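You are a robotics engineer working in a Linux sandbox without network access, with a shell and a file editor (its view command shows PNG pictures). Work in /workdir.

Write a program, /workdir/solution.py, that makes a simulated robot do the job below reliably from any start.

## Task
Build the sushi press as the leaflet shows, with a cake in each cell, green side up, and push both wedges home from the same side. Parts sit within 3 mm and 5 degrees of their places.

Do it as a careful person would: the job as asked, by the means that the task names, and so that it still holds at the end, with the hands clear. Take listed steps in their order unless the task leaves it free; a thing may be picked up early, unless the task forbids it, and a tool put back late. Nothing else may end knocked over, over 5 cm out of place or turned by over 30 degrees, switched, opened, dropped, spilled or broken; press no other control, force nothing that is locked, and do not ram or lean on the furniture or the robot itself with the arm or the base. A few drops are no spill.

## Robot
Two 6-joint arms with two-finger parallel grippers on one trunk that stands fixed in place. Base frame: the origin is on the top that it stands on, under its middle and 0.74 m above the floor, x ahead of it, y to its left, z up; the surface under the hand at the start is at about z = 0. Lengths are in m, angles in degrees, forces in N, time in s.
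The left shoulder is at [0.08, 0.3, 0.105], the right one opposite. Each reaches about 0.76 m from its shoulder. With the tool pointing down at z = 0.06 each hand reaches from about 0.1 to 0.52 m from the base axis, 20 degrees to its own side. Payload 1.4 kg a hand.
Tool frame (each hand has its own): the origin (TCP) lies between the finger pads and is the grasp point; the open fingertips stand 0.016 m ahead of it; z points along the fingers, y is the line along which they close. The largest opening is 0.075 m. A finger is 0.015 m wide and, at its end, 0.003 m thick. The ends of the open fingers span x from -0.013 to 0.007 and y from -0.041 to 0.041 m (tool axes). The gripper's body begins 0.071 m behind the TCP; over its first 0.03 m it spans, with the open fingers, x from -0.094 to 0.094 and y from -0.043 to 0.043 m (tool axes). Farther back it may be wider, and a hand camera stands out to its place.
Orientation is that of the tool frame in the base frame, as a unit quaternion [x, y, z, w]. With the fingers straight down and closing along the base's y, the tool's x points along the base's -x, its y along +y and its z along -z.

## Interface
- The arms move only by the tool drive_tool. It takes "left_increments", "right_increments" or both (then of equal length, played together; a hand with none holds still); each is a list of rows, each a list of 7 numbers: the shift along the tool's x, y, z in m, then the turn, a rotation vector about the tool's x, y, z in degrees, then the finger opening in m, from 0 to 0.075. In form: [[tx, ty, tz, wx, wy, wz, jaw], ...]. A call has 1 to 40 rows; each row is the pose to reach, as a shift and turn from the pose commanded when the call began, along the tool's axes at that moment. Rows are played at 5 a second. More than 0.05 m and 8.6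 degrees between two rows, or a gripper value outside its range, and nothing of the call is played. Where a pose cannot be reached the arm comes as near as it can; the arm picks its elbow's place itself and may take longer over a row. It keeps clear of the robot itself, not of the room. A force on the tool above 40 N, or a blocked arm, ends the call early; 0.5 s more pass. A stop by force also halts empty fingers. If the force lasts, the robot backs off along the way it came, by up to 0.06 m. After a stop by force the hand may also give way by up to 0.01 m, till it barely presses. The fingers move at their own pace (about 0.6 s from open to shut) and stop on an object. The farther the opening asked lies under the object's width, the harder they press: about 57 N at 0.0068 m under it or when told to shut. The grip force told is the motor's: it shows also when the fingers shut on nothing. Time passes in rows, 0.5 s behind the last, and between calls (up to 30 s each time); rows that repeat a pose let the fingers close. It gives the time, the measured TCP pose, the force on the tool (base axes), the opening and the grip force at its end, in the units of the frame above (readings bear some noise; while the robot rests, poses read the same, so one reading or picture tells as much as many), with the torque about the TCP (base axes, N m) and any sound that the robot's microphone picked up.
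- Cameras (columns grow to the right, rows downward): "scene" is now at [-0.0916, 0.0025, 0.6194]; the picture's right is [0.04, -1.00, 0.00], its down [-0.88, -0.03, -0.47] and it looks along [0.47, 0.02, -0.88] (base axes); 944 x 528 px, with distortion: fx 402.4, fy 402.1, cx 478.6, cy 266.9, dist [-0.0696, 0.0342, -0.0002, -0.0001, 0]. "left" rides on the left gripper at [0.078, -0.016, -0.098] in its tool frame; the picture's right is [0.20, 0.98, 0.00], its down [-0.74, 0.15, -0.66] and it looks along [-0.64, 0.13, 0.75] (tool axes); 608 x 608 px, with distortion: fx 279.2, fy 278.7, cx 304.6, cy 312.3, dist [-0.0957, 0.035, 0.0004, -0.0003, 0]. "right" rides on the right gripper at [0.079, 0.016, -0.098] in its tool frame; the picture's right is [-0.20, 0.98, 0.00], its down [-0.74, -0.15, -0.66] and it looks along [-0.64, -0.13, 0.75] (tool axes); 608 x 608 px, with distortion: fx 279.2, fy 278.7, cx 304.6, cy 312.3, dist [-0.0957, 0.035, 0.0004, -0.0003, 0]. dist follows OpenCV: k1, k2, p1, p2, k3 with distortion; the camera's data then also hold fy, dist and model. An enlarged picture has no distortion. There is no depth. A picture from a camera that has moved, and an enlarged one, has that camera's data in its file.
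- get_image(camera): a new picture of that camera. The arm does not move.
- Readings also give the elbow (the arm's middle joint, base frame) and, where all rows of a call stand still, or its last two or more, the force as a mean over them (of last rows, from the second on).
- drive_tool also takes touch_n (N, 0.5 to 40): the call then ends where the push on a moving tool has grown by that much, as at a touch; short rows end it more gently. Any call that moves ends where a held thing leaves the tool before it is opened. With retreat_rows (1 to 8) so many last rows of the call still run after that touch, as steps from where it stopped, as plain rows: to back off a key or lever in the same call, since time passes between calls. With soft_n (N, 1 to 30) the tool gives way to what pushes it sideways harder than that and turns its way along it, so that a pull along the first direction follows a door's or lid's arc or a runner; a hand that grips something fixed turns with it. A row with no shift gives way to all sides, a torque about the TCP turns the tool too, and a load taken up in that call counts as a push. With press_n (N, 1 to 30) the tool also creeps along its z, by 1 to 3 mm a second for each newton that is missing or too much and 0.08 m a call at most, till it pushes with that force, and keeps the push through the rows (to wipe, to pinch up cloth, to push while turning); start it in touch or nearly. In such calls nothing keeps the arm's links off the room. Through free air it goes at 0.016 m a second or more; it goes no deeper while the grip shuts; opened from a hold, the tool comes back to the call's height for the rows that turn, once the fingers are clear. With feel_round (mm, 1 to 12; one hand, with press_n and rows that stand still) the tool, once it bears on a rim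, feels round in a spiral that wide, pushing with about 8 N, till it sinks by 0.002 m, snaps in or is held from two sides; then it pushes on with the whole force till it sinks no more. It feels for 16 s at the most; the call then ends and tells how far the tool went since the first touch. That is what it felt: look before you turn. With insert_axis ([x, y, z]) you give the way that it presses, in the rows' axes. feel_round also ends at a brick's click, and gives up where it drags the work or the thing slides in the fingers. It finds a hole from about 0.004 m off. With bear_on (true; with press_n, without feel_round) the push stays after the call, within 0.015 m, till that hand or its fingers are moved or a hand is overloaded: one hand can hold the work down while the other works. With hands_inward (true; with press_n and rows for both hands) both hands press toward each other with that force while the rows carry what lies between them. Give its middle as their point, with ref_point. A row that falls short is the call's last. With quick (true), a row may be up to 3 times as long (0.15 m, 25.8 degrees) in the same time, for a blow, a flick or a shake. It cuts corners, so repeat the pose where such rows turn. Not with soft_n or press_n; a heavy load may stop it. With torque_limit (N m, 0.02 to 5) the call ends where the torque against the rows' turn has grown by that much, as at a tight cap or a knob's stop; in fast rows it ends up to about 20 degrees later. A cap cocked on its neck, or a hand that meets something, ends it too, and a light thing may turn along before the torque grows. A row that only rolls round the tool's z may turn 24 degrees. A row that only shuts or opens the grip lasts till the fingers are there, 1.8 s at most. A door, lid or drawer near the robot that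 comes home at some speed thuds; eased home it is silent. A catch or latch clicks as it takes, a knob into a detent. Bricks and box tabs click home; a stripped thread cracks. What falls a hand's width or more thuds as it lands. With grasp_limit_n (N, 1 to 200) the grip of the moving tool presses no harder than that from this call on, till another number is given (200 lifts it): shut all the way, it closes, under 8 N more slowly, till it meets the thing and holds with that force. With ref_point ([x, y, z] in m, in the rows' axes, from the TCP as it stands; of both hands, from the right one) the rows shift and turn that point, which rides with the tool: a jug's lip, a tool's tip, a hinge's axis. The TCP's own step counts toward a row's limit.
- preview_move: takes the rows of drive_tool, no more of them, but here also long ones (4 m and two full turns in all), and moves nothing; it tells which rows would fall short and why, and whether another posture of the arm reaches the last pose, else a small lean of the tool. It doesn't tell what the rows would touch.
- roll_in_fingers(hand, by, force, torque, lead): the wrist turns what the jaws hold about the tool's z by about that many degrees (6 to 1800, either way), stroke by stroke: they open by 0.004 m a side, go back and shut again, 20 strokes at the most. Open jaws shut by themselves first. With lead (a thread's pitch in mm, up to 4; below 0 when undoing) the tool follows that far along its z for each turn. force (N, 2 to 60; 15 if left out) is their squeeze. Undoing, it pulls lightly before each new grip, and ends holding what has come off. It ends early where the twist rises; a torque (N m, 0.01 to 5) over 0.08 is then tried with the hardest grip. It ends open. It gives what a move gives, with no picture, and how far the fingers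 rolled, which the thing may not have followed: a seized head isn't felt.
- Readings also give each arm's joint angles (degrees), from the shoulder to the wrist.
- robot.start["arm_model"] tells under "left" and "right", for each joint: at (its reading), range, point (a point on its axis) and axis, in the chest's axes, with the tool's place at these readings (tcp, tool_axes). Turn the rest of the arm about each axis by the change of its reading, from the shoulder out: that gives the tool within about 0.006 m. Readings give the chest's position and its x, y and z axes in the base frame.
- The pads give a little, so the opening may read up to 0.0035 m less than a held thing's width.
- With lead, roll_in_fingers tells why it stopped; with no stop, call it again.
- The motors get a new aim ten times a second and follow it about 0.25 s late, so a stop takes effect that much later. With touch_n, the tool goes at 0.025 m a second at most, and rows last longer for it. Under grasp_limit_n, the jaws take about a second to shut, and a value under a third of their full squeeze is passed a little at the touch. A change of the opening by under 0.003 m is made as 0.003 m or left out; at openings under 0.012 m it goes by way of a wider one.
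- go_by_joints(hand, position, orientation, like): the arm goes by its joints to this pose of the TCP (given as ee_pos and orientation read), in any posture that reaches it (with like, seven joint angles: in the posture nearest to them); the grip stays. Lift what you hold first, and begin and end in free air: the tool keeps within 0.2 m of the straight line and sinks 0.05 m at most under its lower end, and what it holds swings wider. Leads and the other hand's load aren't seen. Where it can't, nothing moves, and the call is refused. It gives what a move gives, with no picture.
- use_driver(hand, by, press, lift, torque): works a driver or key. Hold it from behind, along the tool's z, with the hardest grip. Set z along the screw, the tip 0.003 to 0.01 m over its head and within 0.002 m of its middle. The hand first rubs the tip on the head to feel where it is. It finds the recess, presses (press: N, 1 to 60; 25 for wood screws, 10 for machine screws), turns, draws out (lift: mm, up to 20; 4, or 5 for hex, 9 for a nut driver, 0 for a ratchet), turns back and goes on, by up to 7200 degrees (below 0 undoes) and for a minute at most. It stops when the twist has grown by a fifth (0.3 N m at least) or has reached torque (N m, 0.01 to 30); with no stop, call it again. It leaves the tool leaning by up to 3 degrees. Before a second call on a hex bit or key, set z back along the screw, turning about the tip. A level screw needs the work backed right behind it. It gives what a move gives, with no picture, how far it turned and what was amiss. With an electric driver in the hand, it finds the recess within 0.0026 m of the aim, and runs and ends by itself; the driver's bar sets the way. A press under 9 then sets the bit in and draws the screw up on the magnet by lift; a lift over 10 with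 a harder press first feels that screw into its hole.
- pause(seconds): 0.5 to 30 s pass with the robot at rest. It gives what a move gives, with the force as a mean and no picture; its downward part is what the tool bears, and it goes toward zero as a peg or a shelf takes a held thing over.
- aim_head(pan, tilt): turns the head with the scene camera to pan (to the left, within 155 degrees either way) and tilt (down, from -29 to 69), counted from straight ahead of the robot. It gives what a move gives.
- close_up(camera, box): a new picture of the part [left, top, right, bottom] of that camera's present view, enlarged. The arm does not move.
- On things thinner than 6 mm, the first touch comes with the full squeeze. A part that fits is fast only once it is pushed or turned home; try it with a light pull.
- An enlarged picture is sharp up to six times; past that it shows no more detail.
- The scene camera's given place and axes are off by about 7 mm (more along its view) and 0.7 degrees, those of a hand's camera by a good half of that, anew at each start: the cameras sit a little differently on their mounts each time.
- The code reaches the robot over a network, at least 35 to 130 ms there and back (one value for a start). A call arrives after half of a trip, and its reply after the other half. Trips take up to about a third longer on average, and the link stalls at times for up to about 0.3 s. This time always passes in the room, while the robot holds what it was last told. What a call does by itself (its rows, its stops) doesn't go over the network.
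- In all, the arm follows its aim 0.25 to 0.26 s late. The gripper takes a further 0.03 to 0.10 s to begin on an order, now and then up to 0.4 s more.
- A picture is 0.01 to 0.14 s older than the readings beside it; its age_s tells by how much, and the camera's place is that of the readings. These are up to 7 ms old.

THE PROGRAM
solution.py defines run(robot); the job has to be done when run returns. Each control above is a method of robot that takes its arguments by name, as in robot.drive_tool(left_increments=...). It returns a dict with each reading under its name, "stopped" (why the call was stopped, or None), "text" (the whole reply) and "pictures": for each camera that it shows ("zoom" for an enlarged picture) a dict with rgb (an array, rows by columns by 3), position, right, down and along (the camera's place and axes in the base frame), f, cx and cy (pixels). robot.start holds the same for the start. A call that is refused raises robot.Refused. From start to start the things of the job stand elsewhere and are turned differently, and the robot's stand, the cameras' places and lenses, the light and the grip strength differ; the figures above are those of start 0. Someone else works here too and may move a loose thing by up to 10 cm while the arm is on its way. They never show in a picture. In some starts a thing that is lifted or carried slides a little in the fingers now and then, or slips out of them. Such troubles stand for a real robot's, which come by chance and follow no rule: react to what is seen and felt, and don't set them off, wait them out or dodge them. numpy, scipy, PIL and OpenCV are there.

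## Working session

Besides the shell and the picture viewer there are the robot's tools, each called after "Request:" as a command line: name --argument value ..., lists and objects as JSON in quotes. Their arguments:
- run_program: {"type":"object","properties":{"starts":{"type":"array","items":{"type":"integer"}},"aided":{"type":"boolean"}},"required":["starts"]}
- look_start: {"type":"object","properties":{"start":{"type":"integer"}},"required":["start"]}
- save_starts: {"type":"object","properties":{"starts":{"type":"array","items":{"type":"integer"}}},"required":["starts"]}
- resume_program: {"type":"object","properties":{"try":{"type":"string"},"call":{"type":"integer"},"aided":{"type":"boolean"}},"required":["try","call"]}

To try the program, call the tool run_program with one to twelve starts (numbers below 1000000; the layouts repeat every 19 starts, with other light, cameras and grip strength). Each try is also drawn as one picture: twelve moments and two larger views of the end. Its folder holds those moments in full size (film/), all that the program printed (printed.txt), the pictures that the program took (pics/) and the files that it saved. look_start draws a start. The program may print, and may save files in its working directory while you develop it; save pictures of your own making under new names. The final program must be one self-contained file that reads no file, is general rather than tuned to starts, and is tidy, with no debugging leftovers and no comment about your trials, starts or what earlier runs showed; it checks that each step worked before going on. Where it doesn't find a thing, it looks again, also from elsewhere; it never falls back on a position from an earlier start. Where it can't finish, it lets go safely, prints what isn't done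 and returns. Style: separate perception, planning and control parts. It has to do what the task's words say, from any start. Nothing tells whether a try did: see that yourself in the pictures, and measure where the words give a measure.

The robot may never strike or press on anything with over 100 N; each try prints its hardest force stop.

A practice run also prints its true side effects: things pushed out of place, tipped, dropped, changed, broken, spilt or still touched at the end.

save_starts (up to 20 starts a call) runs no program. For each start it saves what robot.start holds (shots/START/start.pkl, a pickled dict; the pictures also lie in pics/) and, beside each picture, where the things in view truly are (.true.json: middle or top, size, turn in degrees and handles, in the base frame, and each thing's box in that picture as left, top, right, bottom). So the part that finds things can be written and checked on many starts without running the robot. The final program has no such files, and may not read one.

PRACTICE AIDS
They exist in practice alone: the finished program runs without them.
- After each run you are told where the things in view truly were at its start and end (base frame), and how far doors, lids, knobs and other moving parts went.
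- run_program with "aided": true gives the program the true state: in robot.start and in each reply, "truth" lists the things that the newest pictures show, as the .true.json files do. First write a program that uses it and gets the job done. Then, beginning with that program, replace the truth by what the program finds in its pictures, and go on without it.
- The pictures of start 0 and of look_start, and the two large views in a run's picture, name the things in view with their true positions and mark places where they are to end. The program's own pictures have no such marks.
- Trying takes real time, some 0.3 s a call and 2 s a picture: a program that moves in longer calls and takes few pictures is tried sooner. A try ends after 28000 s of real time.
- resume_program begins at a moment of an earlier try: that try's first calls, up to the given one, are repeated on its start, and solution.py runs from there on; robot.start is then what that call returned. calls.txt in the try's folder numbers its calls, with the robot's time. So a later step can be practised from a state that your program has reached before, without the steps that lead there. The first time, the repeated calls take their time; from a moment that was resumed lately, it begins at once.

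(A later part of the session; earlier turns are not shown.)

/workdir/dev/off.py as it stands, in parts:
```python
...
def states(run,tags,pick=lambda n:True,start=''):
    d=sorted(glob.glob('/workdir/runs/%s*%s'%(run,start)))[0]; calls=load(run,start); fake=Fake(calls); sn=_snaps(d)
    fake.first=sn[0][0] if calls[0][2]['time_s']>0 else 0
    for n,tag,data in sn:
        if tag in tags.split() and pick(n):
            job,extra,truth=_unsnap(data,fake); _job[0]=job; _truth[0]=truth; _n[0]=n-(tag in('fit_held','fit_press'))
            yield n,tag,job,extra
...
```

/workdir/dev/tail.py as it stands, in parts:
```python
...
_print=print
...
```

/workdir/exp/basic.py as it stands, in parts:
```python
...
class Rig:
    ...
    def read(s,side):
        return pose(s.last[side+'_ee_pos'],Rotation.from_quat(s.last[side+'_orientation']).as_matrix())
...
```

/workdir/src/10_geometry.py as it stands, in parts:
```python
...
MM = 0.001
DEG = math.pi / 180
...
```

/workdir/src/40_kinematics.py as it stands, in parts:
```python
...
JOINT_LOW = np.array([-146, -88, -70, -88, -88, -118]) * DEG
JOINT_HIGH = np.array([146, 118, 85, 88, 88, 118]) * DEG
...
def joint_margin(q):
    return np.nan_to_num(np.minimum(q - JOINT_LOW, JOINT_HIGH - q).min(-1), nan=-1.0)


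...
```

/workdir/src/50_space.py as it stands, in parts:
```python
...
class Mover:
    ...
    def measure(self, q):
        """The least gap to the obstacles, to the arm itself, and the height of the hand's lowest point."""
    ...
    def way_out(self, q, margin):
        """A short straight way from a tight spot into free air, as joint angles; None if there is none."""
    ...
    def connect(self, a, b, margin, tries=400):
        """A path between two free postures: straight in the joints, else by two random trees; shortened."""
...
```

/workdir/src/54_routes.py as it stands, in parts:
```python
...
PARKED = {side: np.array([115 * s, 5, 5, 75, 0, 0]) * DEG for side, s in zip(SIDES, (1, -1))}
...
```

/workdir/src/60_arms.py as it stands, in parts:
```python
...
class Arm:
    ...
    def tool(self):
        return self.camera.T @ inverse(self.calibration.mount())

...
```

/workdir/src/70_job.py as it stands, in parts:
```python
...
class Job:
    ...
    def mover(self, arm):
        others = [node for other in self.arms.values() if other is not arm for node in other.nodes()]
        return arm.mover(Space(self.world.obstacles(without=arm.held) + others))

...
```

```bash
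cd /workdir && grep -n "!!\|PICK\|PUT\|TRUE MOVE" runs/036_start0/dev.txt | tail -60 | cut -c1-170 | head -40; cat src/50_space.py
```

```text
66: 158  162 #72 PUT left w10 tilt 1  jaw 20 g0.0 c0.0 drop 0.0 at [293.   -1.2  61.9]
79: 179  184 #84 PICK left end wall left w10 tilt 0  jaw 28 g1.0 c0.0 drop None at [508.3 353.5  43. ] 
88: 197  207 #98 PUT left w10 tilt 0  jaw 26 g0.0 c0.0 drop None at [177.3  -0.5  43.2]
93: 211  228 #107 PICK left end wall left w10 tilt 0  jaw 28 g1.0 c0.0 drop None at [177.2  -0.7  43. ] 
102: 219  242 #120 PUT left w10 tilt 1  jaw 20 g0.0 c4.4 drop 0.008 at [336.9  90.3  78.9]
117: 243  259 #134 PICK right end wall left w38 tilt 18 cam-high jaw 43 g2.1 c2.3 drop None at [150.1 331.4  20.7] [-0.7  0.1]
126: 260  286 #147 PUT left w38 tilt 18 cam-high jaw 54 g0.0 c0.3 drop None at [156.   -2.8  20.5]
131: 279  308 #156 PICK right end wall right w38 tilt 15 cam-high jaw 56 g1.8 c0.5 drop None at [149.6  -5.3  20.1] 
150: 342  404 #197 PUT right w38 tilt 15 cam-high jaw 54 g0.0 c0.7 drop None at [149.9  55.6  19.8]
155: 364  423 #206 PICK right end wall left w38 tilt 45 cam-low jaw 56 g1.8 c2.0 drop None at [149.9  54.2  17.4] 
157: 388  460 #215 PICK right end wall left w38 tilt 30 cam-low jaw 56 g2.4 c1.3 drop None at [138.   60.3  19.4] 
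166: 405  480 #227 PUT left w38 tilt 60 cam-high jaw 54 g0.0 c0.1 drop None at [195.2 114.2  74.1]
170: 422  507 #238 PICK right end wall left w10 tilt 45 cam-low jaw 28 g2.2 c0.0 drop None at [175.8  98.7 106.3] 
179: 435  525 #249 PUT left w10 tilt 46 cam-high jaw 20 g0.0 c2.5 drop 0.0 at [277.  -87.4  66. ]
196: 455  551 #265 PICK left divider left w6 tilt 0  jaw 24 g0.6 c0.0 drop None at [359.9 291.1  41.3] 
205: 469  575 #278 PUT left w6 tilt 0  jaw 16 g0.0 c0.0 drop 0.0 at [317.2  30.2  61.6]
220: 485  593 #291 PICK right divider left w6 tilt 15 cam-low jaw 24 g0.6 c0.0 drop None at [358.1 351.2  41.6] 
229: 496  610 #304 PUT left w6 tilt 15 cam-low jaw 16 g0.0 c0.1 drop 0.0 at [319.7 -25.7  61.7]
248: 519  630 #318 PICK middle cake left w45 tilt 15 cam-low jaw 63 g1.8 c0.0 drop None at [208.6 -85.5  30.1] 
257: 534  651 #333 PUT left w45 tilt 15 cam-low jaw 55 g0.0 c1.3 drop 0.031 at [325.7   2.7  89. ]
270: 558  672 #347 PICK left cake right w50 tilt 14 cam-low jaw 68 g2.1 c0.0 drop None at [ 222.7 -480.6   36.1] 
279: 576  702 #362 PUT right w50 tilt 14 cam-low jaw 60 g0.0 c0.7 drop 0.028 at [322.   49.6  89.4]
297: 607  732 #378 PICK right cake right w45 tilt 15 cam-low jaw 63 g1.8 c0.1 drop None at [ 176.9 -337.5   30.2] 
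299: 615  749 #383 PICK right cake right w45 tilt 17 cam-low jaw 57 g1.8 c0.2 drop None at [ 175.1 -334.5   39.1] 
305: 620  761 #393 !! right cake: the fingers met something on their way to the cake.
325: 630  767 #400 PICK right cake right w45 tilt 2  jaw 57 g2.2 c0.0 drop None at [ 171.4 -322.1   36.4] 
334: 643  785 #411 PUT right w45 tilt 0  jaw 49 g0.0 c3.1 drop 0.031 at [315.8 -53.9  85.4]
347: 675  810 #424 PICK lid right w16 tilt 15 cam-low jaw 42 g1.1 c0.0 drop None at [ 298.2 -258.    53. ] 
356: 686  832 #436 PUT right w16 tilt 15 cam-low jaw 26 g0.0 c0.8 drop 0.0 at [326.2   1.2 102.8]
358: 688  836 #438 !! lid: the lid has slipped from the fingers.
379: 703  850 #448 PICK lid right w16 tilt 15 cam-low jaw 42 g1.1 c0.0 drop None at [ 280.2 -258.8   53.2] 
388: 715  872 #460 PUT right w16 tilt 15 cam-low jaw 26 g0.0 c0.8 drop 0.0 at [326.1   1.8 102.8]
404: 734  895 #476 PICK bar right w30 tilt 30 cam-low jaw 48 g1.1 c0.3 drop None at [ 288.5 -401.3   29.9] 
413: 745  914 #489 PUT right w30 tilt 30 cam-low jaw 40 g0.0 c0.4 drop 0.0 at [327.8 -22.3 115.3]
428: 764  934 #502 PICK left wedge left w14 tilt 15 cam-low jaw 32 g0.7 c0.2 drop None at [438.5 -55.9  22.2] 
431: 780  963 #511 PICK left wedge right w11 tilt 31 cam-high jaw 23 g3.8 c2.0 drop None at [ 415.1 -172.1   22.9] 
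432: 781  963 #511 !! left wedge: no free way for the left arm.
433: 783  963 #511 !! left wedge: no free way for the left arm.
434: 784  963 #511 !! left wedge: no free way for the left arm.
435: 785  963 #511 !! left wedge: no free way for the left arm.

# ======================================================================================
# Planning: clearance and paths
# ======================================================================================
SIGHT = 30 * MM
CARRY_HEIGHT = 60 * MM


class Cloud:
    """Points that ride on a moving frame, the room that they need, and a ball round them."""

    def __init__(self, points, room=0.0):
        self.points, self.room = np.asarray(points, np.float32), room
        self.centre = (self.points.min(0) + self.points.max(0)) / 2
        self.radius = float(np.linalg.norm(self.points - self.centre, axis=1).max())


FINGER_CLOUDS = {sign: [Cloud(skin(shape.solids[:1], 4 * MM)), Cloud(skin(shape.solids[1:], 8 * MM), 1.5 * MM)]
                 for sign, shape in FINGERS.items()}
PALM_CLOUD, CAMERA_CLOUD = Cloud(skin(PALM.solids, 12 * MM), 3 * MM), Cloud(skin(CAMERA_BODY.solids, 8 * MM), 4 * MM)
LINK_CLOUDS = {k: Cloud(skin(shape.solids, 25 * MM), 6 * MM) for k, shape in LINKS.items() if k >= 2}


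class Space:
    """Obstacles as convex solids. Gaps are measured to their faces' planes, so they err on the safe side."""

    def __init__(self, nodes):
        most = max(node.shape.planes.shape[1] for node in nodes)
        stack = []
        for node in nodes:
            planes = node.shape.planes @ inverse(node.T)
            stack.append(np.concatenate([planes] + [planes[:, :1]] * (most - planes.shape[1]), 1))
        self.planes = np.concatenate(stack).transpose(1, 0, 2).astype(np.float32)

    def gap(self, clouds):
        """The least gap to clouds given as (pose, cloud), up to SIGHT."""
        centres = np.array([T[:3, :3] @ cloud.centre + T[:3, 3] for T, cloud in clouds], np.float32)
        rough = (self.planes[..., :3] @ centres.T + self.planes[..., 3:]).max(0)
        least = SIGHT
        for (T, cloud), gaps in zip(clouds, rough.T):
            near = np.nonzero(gaps < cloud.radius + cloud.room + least)[0]
            if len(near):
                planes = self.planes[:, near] @ T.astype(np.float32)
                least = min(least, float((planes[..., :3] @ cloud.points.T + planes[..., 3:]).max(0).min()) - cloud.room)
        return least


def hand_frames(T, jaw, mount):
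    """Poses of the two fingers, the palm and the camera."""
    return T @ shift(y=jaw / 2), T @ shift(y=-jaw / 2), T, T @ mount


def hand_nodes(T, jaw, mount):
    return [Node(*pair) for pair in zip(hand_frames(T, jaw, mount), (FINGERS[1], FINGERS[-1], PALM, CAMERA_BODY))]


def hand_clouds(T, jaw, mount):
    plus, minus, palm, camera = hand_frames(T, jaw, mount)
    return ([(plus, c) for c in FINGER_CLOUDS[1]] + [(minus, c) for c in FINGER_CLOUDS[-1]]
            + [(palm, PALM_CLOUD), (camera, CAMERA_CLOUD)])


def lowest(clouds):
    return min(float((cloud.points @ T[2, :3]).min() + T[2, 3]) for T, cloud in clouds)


OWN_LINKS = {k: Space([Node(np.eye(4), LINKS[k])]) for k in (0, 1)}
OWN_LINKS[2] = Space([Node(np.eye(4), Shape([block((-40, 190), both(45), (0, 95))]))])


class Mover:
    """One arm, with its jaws at some opening and perhaps a load, among obstacles."""

    def __init__(self, calibration, space, jaw, load=None):
        self.calibration, self.space, self.jaw, self.load = calibration, space, jaw, load
        self.mount = calibration.mount()

    def clouds(self, T):
        carried = [(T @ self.load[0], self.load[1])] if self.load else []
        return hand_clouds(T, self.jaw, self.mount) + carried

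    def measure(self, q):
        """The least gap to the obstacles, to the arm itself, and the height of the hand's lowest point."""
        links = self.calibration.links(q)
        clouds = self.clouds(links[-1])
        gap = self.space.gap(clouds + [(links[k], cloud) for k, cloud in LINK_CLOUDS.items()])
        own = SIGHT
        for k, space in OWN_LINKS.items():
            back = inverse(links[k])
            own = min(own, space.gap([(back @ T, cloud) for T, cloud in clouds]))
        return gap, own, lowest(clouds)

    def gap(self, q):
        """The least gap in a posture. That to the arm itself counts less, as the robot keeps a margin of its own there."""
        if joint_margin(q) < 0.5 * DEG:
            return -1.0
        gap, own, _ = self.measure(q)
        return min(gap, own / 3 + 1 * MM)

    def is_free(self, q, margin):
        if joint_margin(q) < 1.5 * DEG:
            return False
        gap, own, height = self.measure(q)
        return gap >= margin and own >= min(margin, 9 * MM) and height >= CARRY_HEIGHT

    def straight(self, A, B, step=8 * MM):
        """Joint angles along the tool's straight way; None where that leaves the arm's range."""
        qs = self.calibration.rough_joints(np.array([A] + line(A, B, step, 3 * DEG)))
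        if joint_margin(qs).min() < 0.5 * DEG or np.abs(np.diff(qs, axis=0)).max() > 15 * DEG:
            return None
        return qs

    def way_out(self, q, margin):
        """A short straight way from a tight spot into free air, as joint angles; None if there is none."""
        if self.is_free(q, margin):
            return [q]
        T = self.calibration.links(q)[-1]
        home = unit((ARM_FOOT[self.calibration.side] - T[:3, 3]) * (1, 1, 0))
        tight = min(self.gap(q) - 0.7 * MM, 4 * MM)
        options = [(up + 0.8 * abs(back) + 0.9 * abs(front) + 0.0012 * lean, up, back, front, lean)
                   for up in (0, 0.015, 0.03, 0.05, 0.075, 0.1) for back in (0, 0.03, 0.07, 0.12, -0.04)
                   for front in (0, 0.04, 0.09) for lean in (0, 12, 25)]
        for _, up, back, front, lean in sorted(options)[1:]:
            end = pose(T[:3, 3] + up * Z + back * home - front * X, rotation(np.cross(Z, home) * lean * DEG) @ T[:3, :3])
            if self.is_free(self.calibration.rough_joints(end), margin):
                qs = self.straight(T, end)
                if qs is not None and all(self.gap(step) >= tight for step in qs[1:]):
                    return [q] + list(qs[1:])
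        return None

    def sweeps_free(self, a, b, margin):
        count = math.ceil(travel(a, b) / (1.6 * margin))
        order = sorted(range(1, count), key=lambda i: -(i & -i))
        return all(self.is_free(a + (b - a) * i / count, margin) for i in order)

    def connect(self, a, b, margin, tries=400):
        """A path between two free postures: straight in the joints, else by two random trees; shortened."""
        if self.sweeps_free(a, b, margin):
            return [a, b]
        rng = np.random.default_rng(1)
        trees = [[(a, None)], [(b, None)]]
        for attempt in range(tries):
            grown, other = trees[attempt % 2], trees[1 - attempt % 2]
            width = min(1.0, 0.3 + attempt / 60) * np.array([25, 30, 30, 35, 30, 40]) * DEG
            goal = np.clip(a + (b - a) * rng.random() + rng.normal(size=6) * width - np.array([0, 12, 0, 10, 0, 0]) * DEG,
                           JOINT_LOW + 3 * DEG, JOINT_HIGH - 3 * DEG)
            near = min(grown, key=lambda node: travel(node[0], goal))
            goal = near[0] + (goal - near[0]) * min(1.0, 0.25 / travel(near[0], goal))
            if not (self.is_free(goal, margin) and self.sweeps_free(near[0], goal, margin)):
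                continue
            grown.append((goal, near))
            for mate in sorted(other, key=lambda node: travel(node[0], goal))[:2]:
                if self.sweeps_free(goal, mate[0], margin):
                    path = branch(grown[-1])[::-1] + branch(mate)
                    return self.shorten(path if attempt % 2 == 0 else path[::-1], margin, rng)
        return None

    def shorten(self, path, margin, rng):
        for _ in range(25):
            i, j = sorted(rng.choice(len(path) - 1, 2, replace=False))
            a, b = (path[k] + (path[k + 1] - path[k]) * rng.random() for k in (i, j))
            if self.sweeps_free(a, b, margin):
                path = path[:i + 1] + [a, b] + path[j + 1:]
        return path

    def path(self, a, b, margins):
        """Joint angles from one posture to another, out of and into tight spots; None if no way is found."""
        for margin in margins:
            leave, enter = self.way_out(a, margin), self.way_out(b, margin)
            middle = leave and enter and self.connect(leave[-1], enter[-1], margin)
            if middle:
                return leave[:-1] + middle + enter[-2::-1]
        return None

    def viewpoints(self, target, reaches, hiders, count):
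        """Free postures in which the hand's camera sees a point, above the fingers in its picture."""
        rng = np.random.default_rng(2)
        angles = rng.uniform((-180, 125, -180), (180, 178, 180), (3000, 3))
        cameras = np.tile(np.eye(4), (len(angles), 1, 1))
        cameras[:, :3, :3] = Rotation.from_euler('ZYZ', angles, degrees=True).as_matrix()
        cameras[:, :3, 3] = target - cameras[:, :3, 2] * rng.uniform(*reaches, (len(angles), 1))
        qs = self.calibration.rough_joints(cameras @ turn(X, -20 * DEG) @ inverse(self.mount))
        fit = joint_margin(qs) > 6 * DEG
        return list(itertools.islice((q for q, T in zip(qs[fit], cameras[fit])
                                      if in_sight(T[:3, 3], target[None], hiders, 0.0)[0] and self.is_free(q, 26 * MM)), count))


def travel(a, b):
    """About how far the hand's farthest point goes between two postures."""
    return float(np.linalg.norm((b - a) * (0.5, 0.45, 0.4, 0.27, 0.2, 0.16))) + 1e-9


def branch(node):
    return [node[0]] + (branch(node[1]) if node[1] else [])
```

```bash
cd /workdir && sed -n 424,433p runs/036_start0/dev.txt | cut -c1-220; cat dev/off.py; cat dev/q2.py; cat src/60_arms.py
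```

```text
 761  928 #499       drive right 8 [27.5 -2.1 48.3] {'touch_n': 8.0} F [1.6 0.5 3. ] w 29.2   
 761  932 #499     feel_to left 1.1 [0.3 0.8 0.7] 0.3 deg
 763  934 #502     press right True 0.62/826 cam moved [-0.1  0.5 -0.3  0.  -0.1  0.1] mount [-0.9  3.   0.1] sd [0.5 0.6 0.7]
 763  934 #502     seated True 0.82/287 [-0.1 -0.  -0.7] TRUE [-1.   0.1 -0. ] 0.3 deg err [-2.1 -5.  -0.7] yaw -85/95 tilt 0/0
 764  934 #502 PICK left wedge left w14 tilt 15 cam-low jaw 32 g0.7 c0.2 drop None at [438.5 -55.9  22.2] 
 776  963 #510     loose wedge False 0.05/220 moved [ 6.1 -2.3 -1.5  1.1  0.5  1.8] cam [-0.5  0.1  0.  -0.2  0.  -0. ] err [ 8.3 49.4 -1.6] yaw 173/173 tilt 2/0
 778  963 #511     find again True [ 419.9 -142.5   10.5] err [ -1.1 -16.5   0.5] yaw -128/173 tilt 89/0
 780  963 #511 PICK left wedge right w11 tilt 31 cam-high jaw 23 g3.8 c2.0 drop None at [ 415.1 -172.1   22.9] 
 781  963 #511 !! left wedge: no free way for the left arm.
 783  963 #511 !! left wedge: no free way for the left arm.
# offline access to the snapshots of a run with the present code
import sys,os,glob,pickle; sys.path.insert(0,'/workdir')
os.environ['REPLAY']='1'; os.makedirs('/tmp/off',exist_ok=True); os.system('rm -rf /tmp/off/ov'); os.chdir('/tmp/off')
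for f in sorted(glob.glob('/workdir/src/*.py'))+['/workdir/dev/tail.py']: exec(compile(open(f).read(),f,'exec'))
from dev.pics import *; from dev.tile import tile
_SNAP[0]=False; _log=sys.stdout
class Fake:
    def __init__(s,calls): s.calls=calls
    def close_up(s,**kw):
        _n[0]+=1; c=s.calls[_n[0]-s.first]; assert c[0]=='close_up',c[0]
        _truth[0]=c[2].get('truth') or _truth[0]
        return dict(c[2],pictures={'zoom':pic(c)})
    class Refused(Exception): pass
def states(run,tags,pick=lambda n:True,start=''):
    d=sorted(glob.glob('/workdir/runs/%s*%s'%(run,start)))[0]; calls=load(run,start); fake=Fake(calls); sn=_snaps(d)
    fake.first=sn[0][0] if calls[0][2]['time_s']>0 else 0
    for n,tag,data in sn:
        if tag in tags.split() and pick(n):
            job,extra,truth=_unsnap(data,fake); _job[0]=job; _truth[0]=truth; _n[0]=n-(tag in('fit_held','fit_press'))
            yield n,tag,job,extra
def show(files,cols=4,scale=.62): cv2.imwrite('/workdir/dev/a.png',tile([cv2.imread(f) for f in files],cols,scale))
exec(open('/workdir/dev/off.py').read())
def desc(T): return 'up=%s at %s yaw %.0f'%(np.round(T[2,:3],1),T[:3,3]/MM,math.atan2(T[1,0],T[0,0])/DEG)
for n,tag,job,extra in states('035','pick',lambda n:n in(369,),'start10'):
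    w=job.world; slot=extra[0]
    for step in range(5):
        t=time.time(); r,v=choose_part(w,job.calibrations,slot); b=r.body
        p=r.next_visit(v.side,v.grip); _print(desc(p.part),'%.0fs'%(time.time()-t))
        if p.drop is not None: break
        b.T=p.part; b.rested+=(b.T,)

# ======================================================================================
# Control: the arms
# ======================================================================================
ROW_SHIFT, ROW_TURN, LEG_ROWS = 40 * MM, 8 * DEG, 18
LIGHT_TOUCH, FIRM_TOUCH, SURE_TOUCH = 5.0, 8.0, 12.0
SQUEEZE, GENTLE_SQUEEZE, SOFT_SQUEEZE = 40.0, 15.0, 2.0


class Trouble(Exception):
    """A step did not work."""


class Rig:
    """The robot and its latest readings."""

    def __init__(self, robot):
        self.robot, self.readings = robot, dict(robot.start)

    def call(self, control, **arguments):
        try:
            reply = getattr(self.robot, control)(**arguments)
        except self.robot.Refused as refusal:
            raise Trouble(f'{control} was refused: {refusal}') from None
        self.readings.update(reply)
        return reply


def least_width(kind, width):
    """The least opening that the fingers read while they hold a part that wide."""
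    return width - (13 * MM if kind == 'cake' else max(3.5 * MM, 0.12 * width))


def legs(side, path):
    """Cuts a path of joint angles at its corners into legs of tool poses, each of which sets off and ends gently."""
    qs = [path[0]]
    for a, b in zip(path, path[1:]):
        count = math.ceil(travel(a, b) / (10 * MM) - 1e-6)
        qs += [a + (b - a) * (i + 1) / count for i in range(count)]
    poses, steps = [tool_pose(side, q) for q in qs], np.diff(qs, axis=0)
    rows = np.cumsum([0] + [max(*np.divide(distance(A, B), (ROW_SHIFT, ROW_TURN)), np.abs(step).max() / ROW_TURN)
                            for A, B, step in zip(poses, poses[1:], steps)])
    corners = [i + 1 for i, (u, v) in enumerate(zip(steps, steps[1:])) if unit(u) @ unit(v) < math.cos(25 * DEG)]
    ends = rows[[0] + corners + [-1]]
    for begin, end in zip(ends, ends[1:]):
        cuts = np.linspace(begin, end, math.ceil((end - begin) / LEG_ROWS) + 1)
        for first, last in zip(cuts, cuts[1:]):
            shares = np.linspace(0, 1, math.ceil(1.5 * (last - first)) + 3)[1:]
            stations = first + (last - first) * shares ** 2 * (3 - 2 * shares)
            yield [tool_pose(side, q) for q in np.transpose([np.interp(stations, rows, joint) for joint in np.transpose(qs)])]


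class Arm:
    """One arm: where it reads that it is, where it truly is, what it holds, and its moves."""

    def __init__(self, rig, side):
        self.rig, self.side, self.jaw = rig, side, WIDEST
        self.calibration = Calibration(side, inverse(self._told_tool()) @ told_pose(rig.robot.start['pictures'][side]))
        self.camera, self.calibrated = Node(np.eye(4)), False
        self.held, self.held_width, self.held_at = None, 0.0, None
        self.update(self._told_tool())
        self.command, self.free_moves = self.reading, 0

    def _told_tool(self):
        readings = self.rig.readings
        return pose(readings[f'{self.side}_ee_pos'], Rotation.from_quat(readings[f'{self.side}_orientation']).as_matrix())

    def update(self, reading):
        self.reading, self.q = reading, joint_angles(self.side, reading)
        self.camera.T = self.calibration.tool(self.q) @ self.calibration.mount()

    def tool(self):
        return self.camera.T @ inverse(self.calibration.mount())

    def width(self):
        return self.rig.readings[f'{self.side}_gripper_width']

    def grip(self):
        return Grip(self.held.kind, inverse(self.held.T) @ self.tool(), self.held_width)

    def nodes(self):
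        return arm_nodes(self.calibration, self.q, self.width())

    def mover(self, space):
        load = self.held and (inverse(self.tool()) @ self.held.T, PART_CLOUDS[self.held.kind])
        return Mover(self.calibration, space, max(self.jaw, self.width()), load)

    def drive(self, poses, **options):
        """Plays tool poses as the arm would read them; gives the reason if it was stopped.

        Rows count from the pose last commanded, which is never told: the readings scatter round it, so it is averaged.
        """
        twists = [to_twist(inverse(self.command) @ T) for T in poses]
        rows = [[*map(float, v[:3]), *map(float, v[3:] / DEG), float(self.jaw)] for v in twists]
        stopped = self.rig.call('drive_tool', **{f'{self.side}_increments': rows}, **options)['stopped']
        self.update(self._told_tool())
        missed = distance(poses[-1], self.reading)[0]
        if stopped or missed > 6 * MM:
            self.command, self.free_moves = self.reading, 0
        elif np.abs(twists).max() > 1e-4:
            self.free_moves += 1
            self.command = blend(poses[-1], self.reading, max(0.45 if missed > 1.8 * MM else 0.12, 1 / (self.free_moves + 1)))
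        if stopped and self.held and 'left the tool' in stopped:
            return self.drive([self.command]) or stopped
        if self.has_lost_hold():
            raise Trouble(f'the {self.held.kind} has slipped from the fingers')
        return stopped

    def follow(self, path):
        for leg in legs(self.side, path):
            stopped = self.drive(leg)
            if stopped:
                raise Trouble(f'the {self.side} arm was stopped: {stopped}')

    def slide(self, T, **options):
        """Moves the tool straight to a true pose; gives the reason if it was stopped."""
        q = self.calibration.joints(T)
        if joint_margin(q) < -1.5 * DEG:
            raise Trouble(f'a pose is beyond the reach of the {self.side} arm')
        goal = tool_pose(self.side, q)
        length, angle = distance(self.command, goal)
        return self.drive(line(self.command, goal, max(8 * MM, length / 38), max(3 * DEG, angle / 38)) + [goal], **options)

    def feel_to(self, T, force):
        """Slides toward a pose till it is there or something is in the way; gives the distance left.

        The joints' friction can feel like a touch, so after each stop it goes on more firmly.
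        """
        left = distance(self.tool(), T)[0]
        for _ in range(8):
            stopped, before = self.slide(T, touch_n=force), left
            left = distance(self.tool(), T)[0]
            if not stopped or left < 1 * MM or (before - left < 1 * MM and force >= SURE_TOUCH):
                break
            force = min(1.6 * force, 1.4 * SURE_TOUCH)
        return left

    def set_jaw(self, jaw, **options):
        self.jaw = jaw
        for _ in range(5):
            before = self.width()
            self.drive([self.command], **options)
            if abs(self.width() - jaw) < 1 * MM or abs(self.width() - before) < 0.4 * MM:
                break

    def shut_softly(self, width):
        """Grips a cake. The least squeeze, which leaves no dent, varies; a feeble grip is let go and taken anew."""
        opening = self.jaw
        for share in (0.92, 0.925, 0.93, 0.935, 0.94, 0.95, 0.96):
            self.set_jaw(0.0, grasp_limit_n=SOFT_SQUEEZE)
            if self.width() < share * width:
                return
            self.set_jaw(opening)

    def take_hold(self, body, grip):
        """Notes that a body sits in the fingers. Their pads have centred it and turned it square to them."""
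        pads, planned = inverse(body.T) @ self.tool() @ PAD, grip.square @ PAD
        closing = planned[:3, 1]
        squared = frame(pads[:3, 3] + closing * (closing @ (planned - pads)[:3, 3]),
                        pads[:3, 2] - closing * (closing @ pads[:3, 2]), closing)
        body.T = self.tool() @ PAD @ inverse(squared)
        body.ride_on(self.camera)
        self.held, self.held_width, self.held_at = body, grip.width, body.local

    def has_lost_hold(self):
        return self.held is not None and self.width() < least_width(self.held.kind, self.held_width)

    def part_with(self):
        """Notes that the held body no longer rides in the fingers; gives it."""
        body, self.held = self.held, None
        body.ride_on(None)
        body.shape = SHAPES[body.kind]
        return body

    def let_go(self, jaw):
        self.part_with()
        self.set_jaw(jaw)
```

View /workdir/runs/036_start0/film.png

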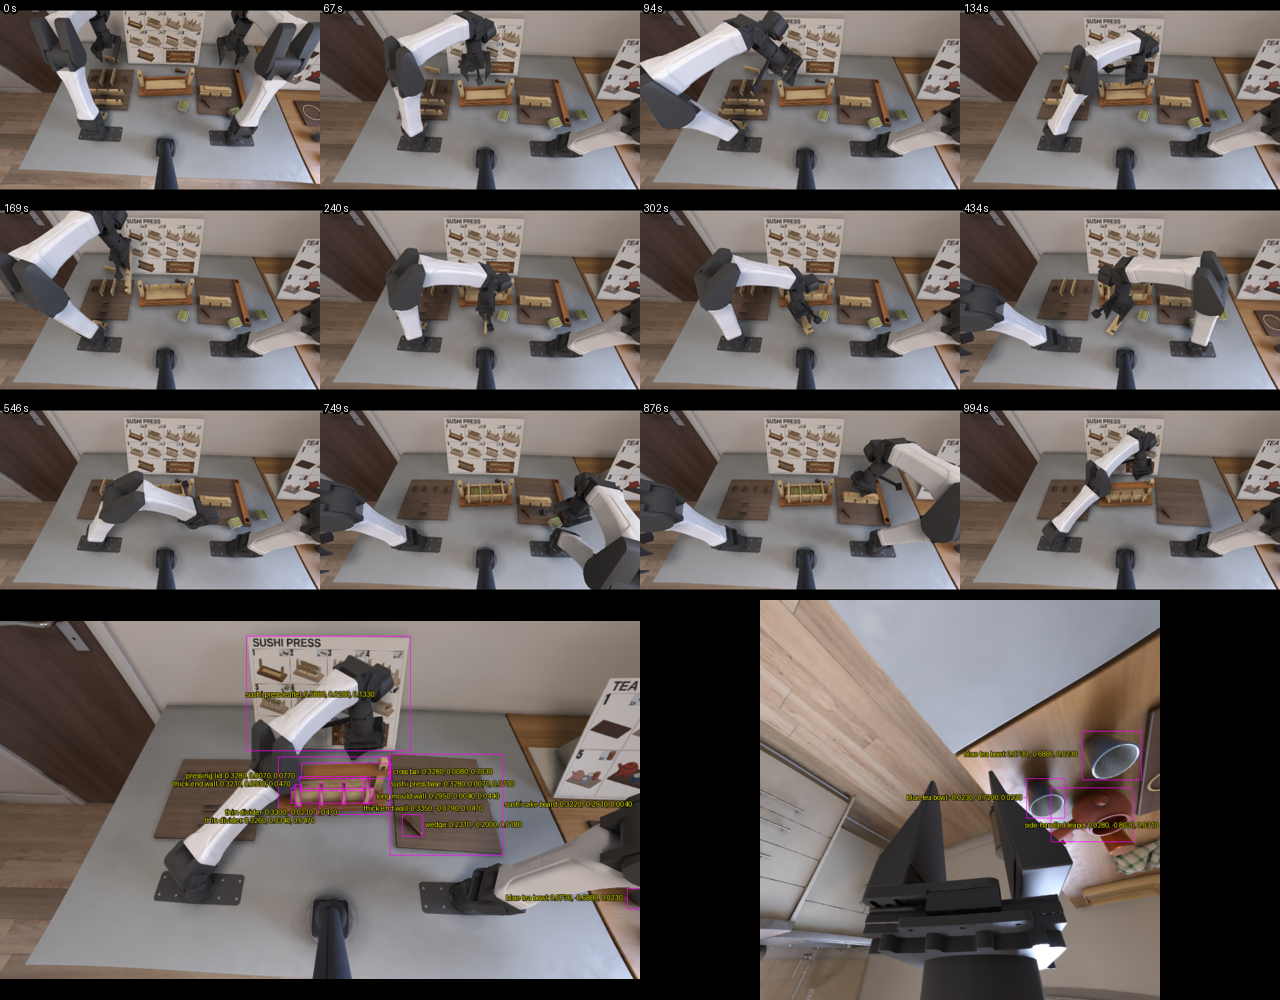

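```bash
cd /workdir && cat > dev/q3.py <<'E'
exec(open('/workdir/dev/off.py').read())
seen=0
for n,tag,job,extra in states('036','pick',lambda n:n>=511,'start0'):
    a=job.arms['left']; m=job.mover(a)
    _print(n,a.q/DEG,joint_margin(a.q)/DEG,a.tool()[:3,3]/MM,a.jaw,np.array(m.measure(a.q))/MM)
    for mg in (10*MM,5*MM):
        l,e=m.way_out(a.q,mg),m.way_out(PARKED['left'],mg); _print(mg,l and len(l),e and len(e))
        if l and e: _print(m.connect(l[-1],e[-1],mg) is not None)
    _print(JOINT_LOW/DEG,JOINT_HIGH/DEG)
    break
E
python3 dev/q3.py 2>&1 | tail
```

```text
511 [-43.4  65.1 -70.1  83.3 -12.   54.3] -0.14071382675368813 [440.8 -58.2  51.1] 0.0318 [19.  26.6 34.8]
0.01 None 1
0.005 None 1
[-146.  -88.  -70.  -88.  -88. -118.] [146. 118.  85.  88.  88. 118.]
```

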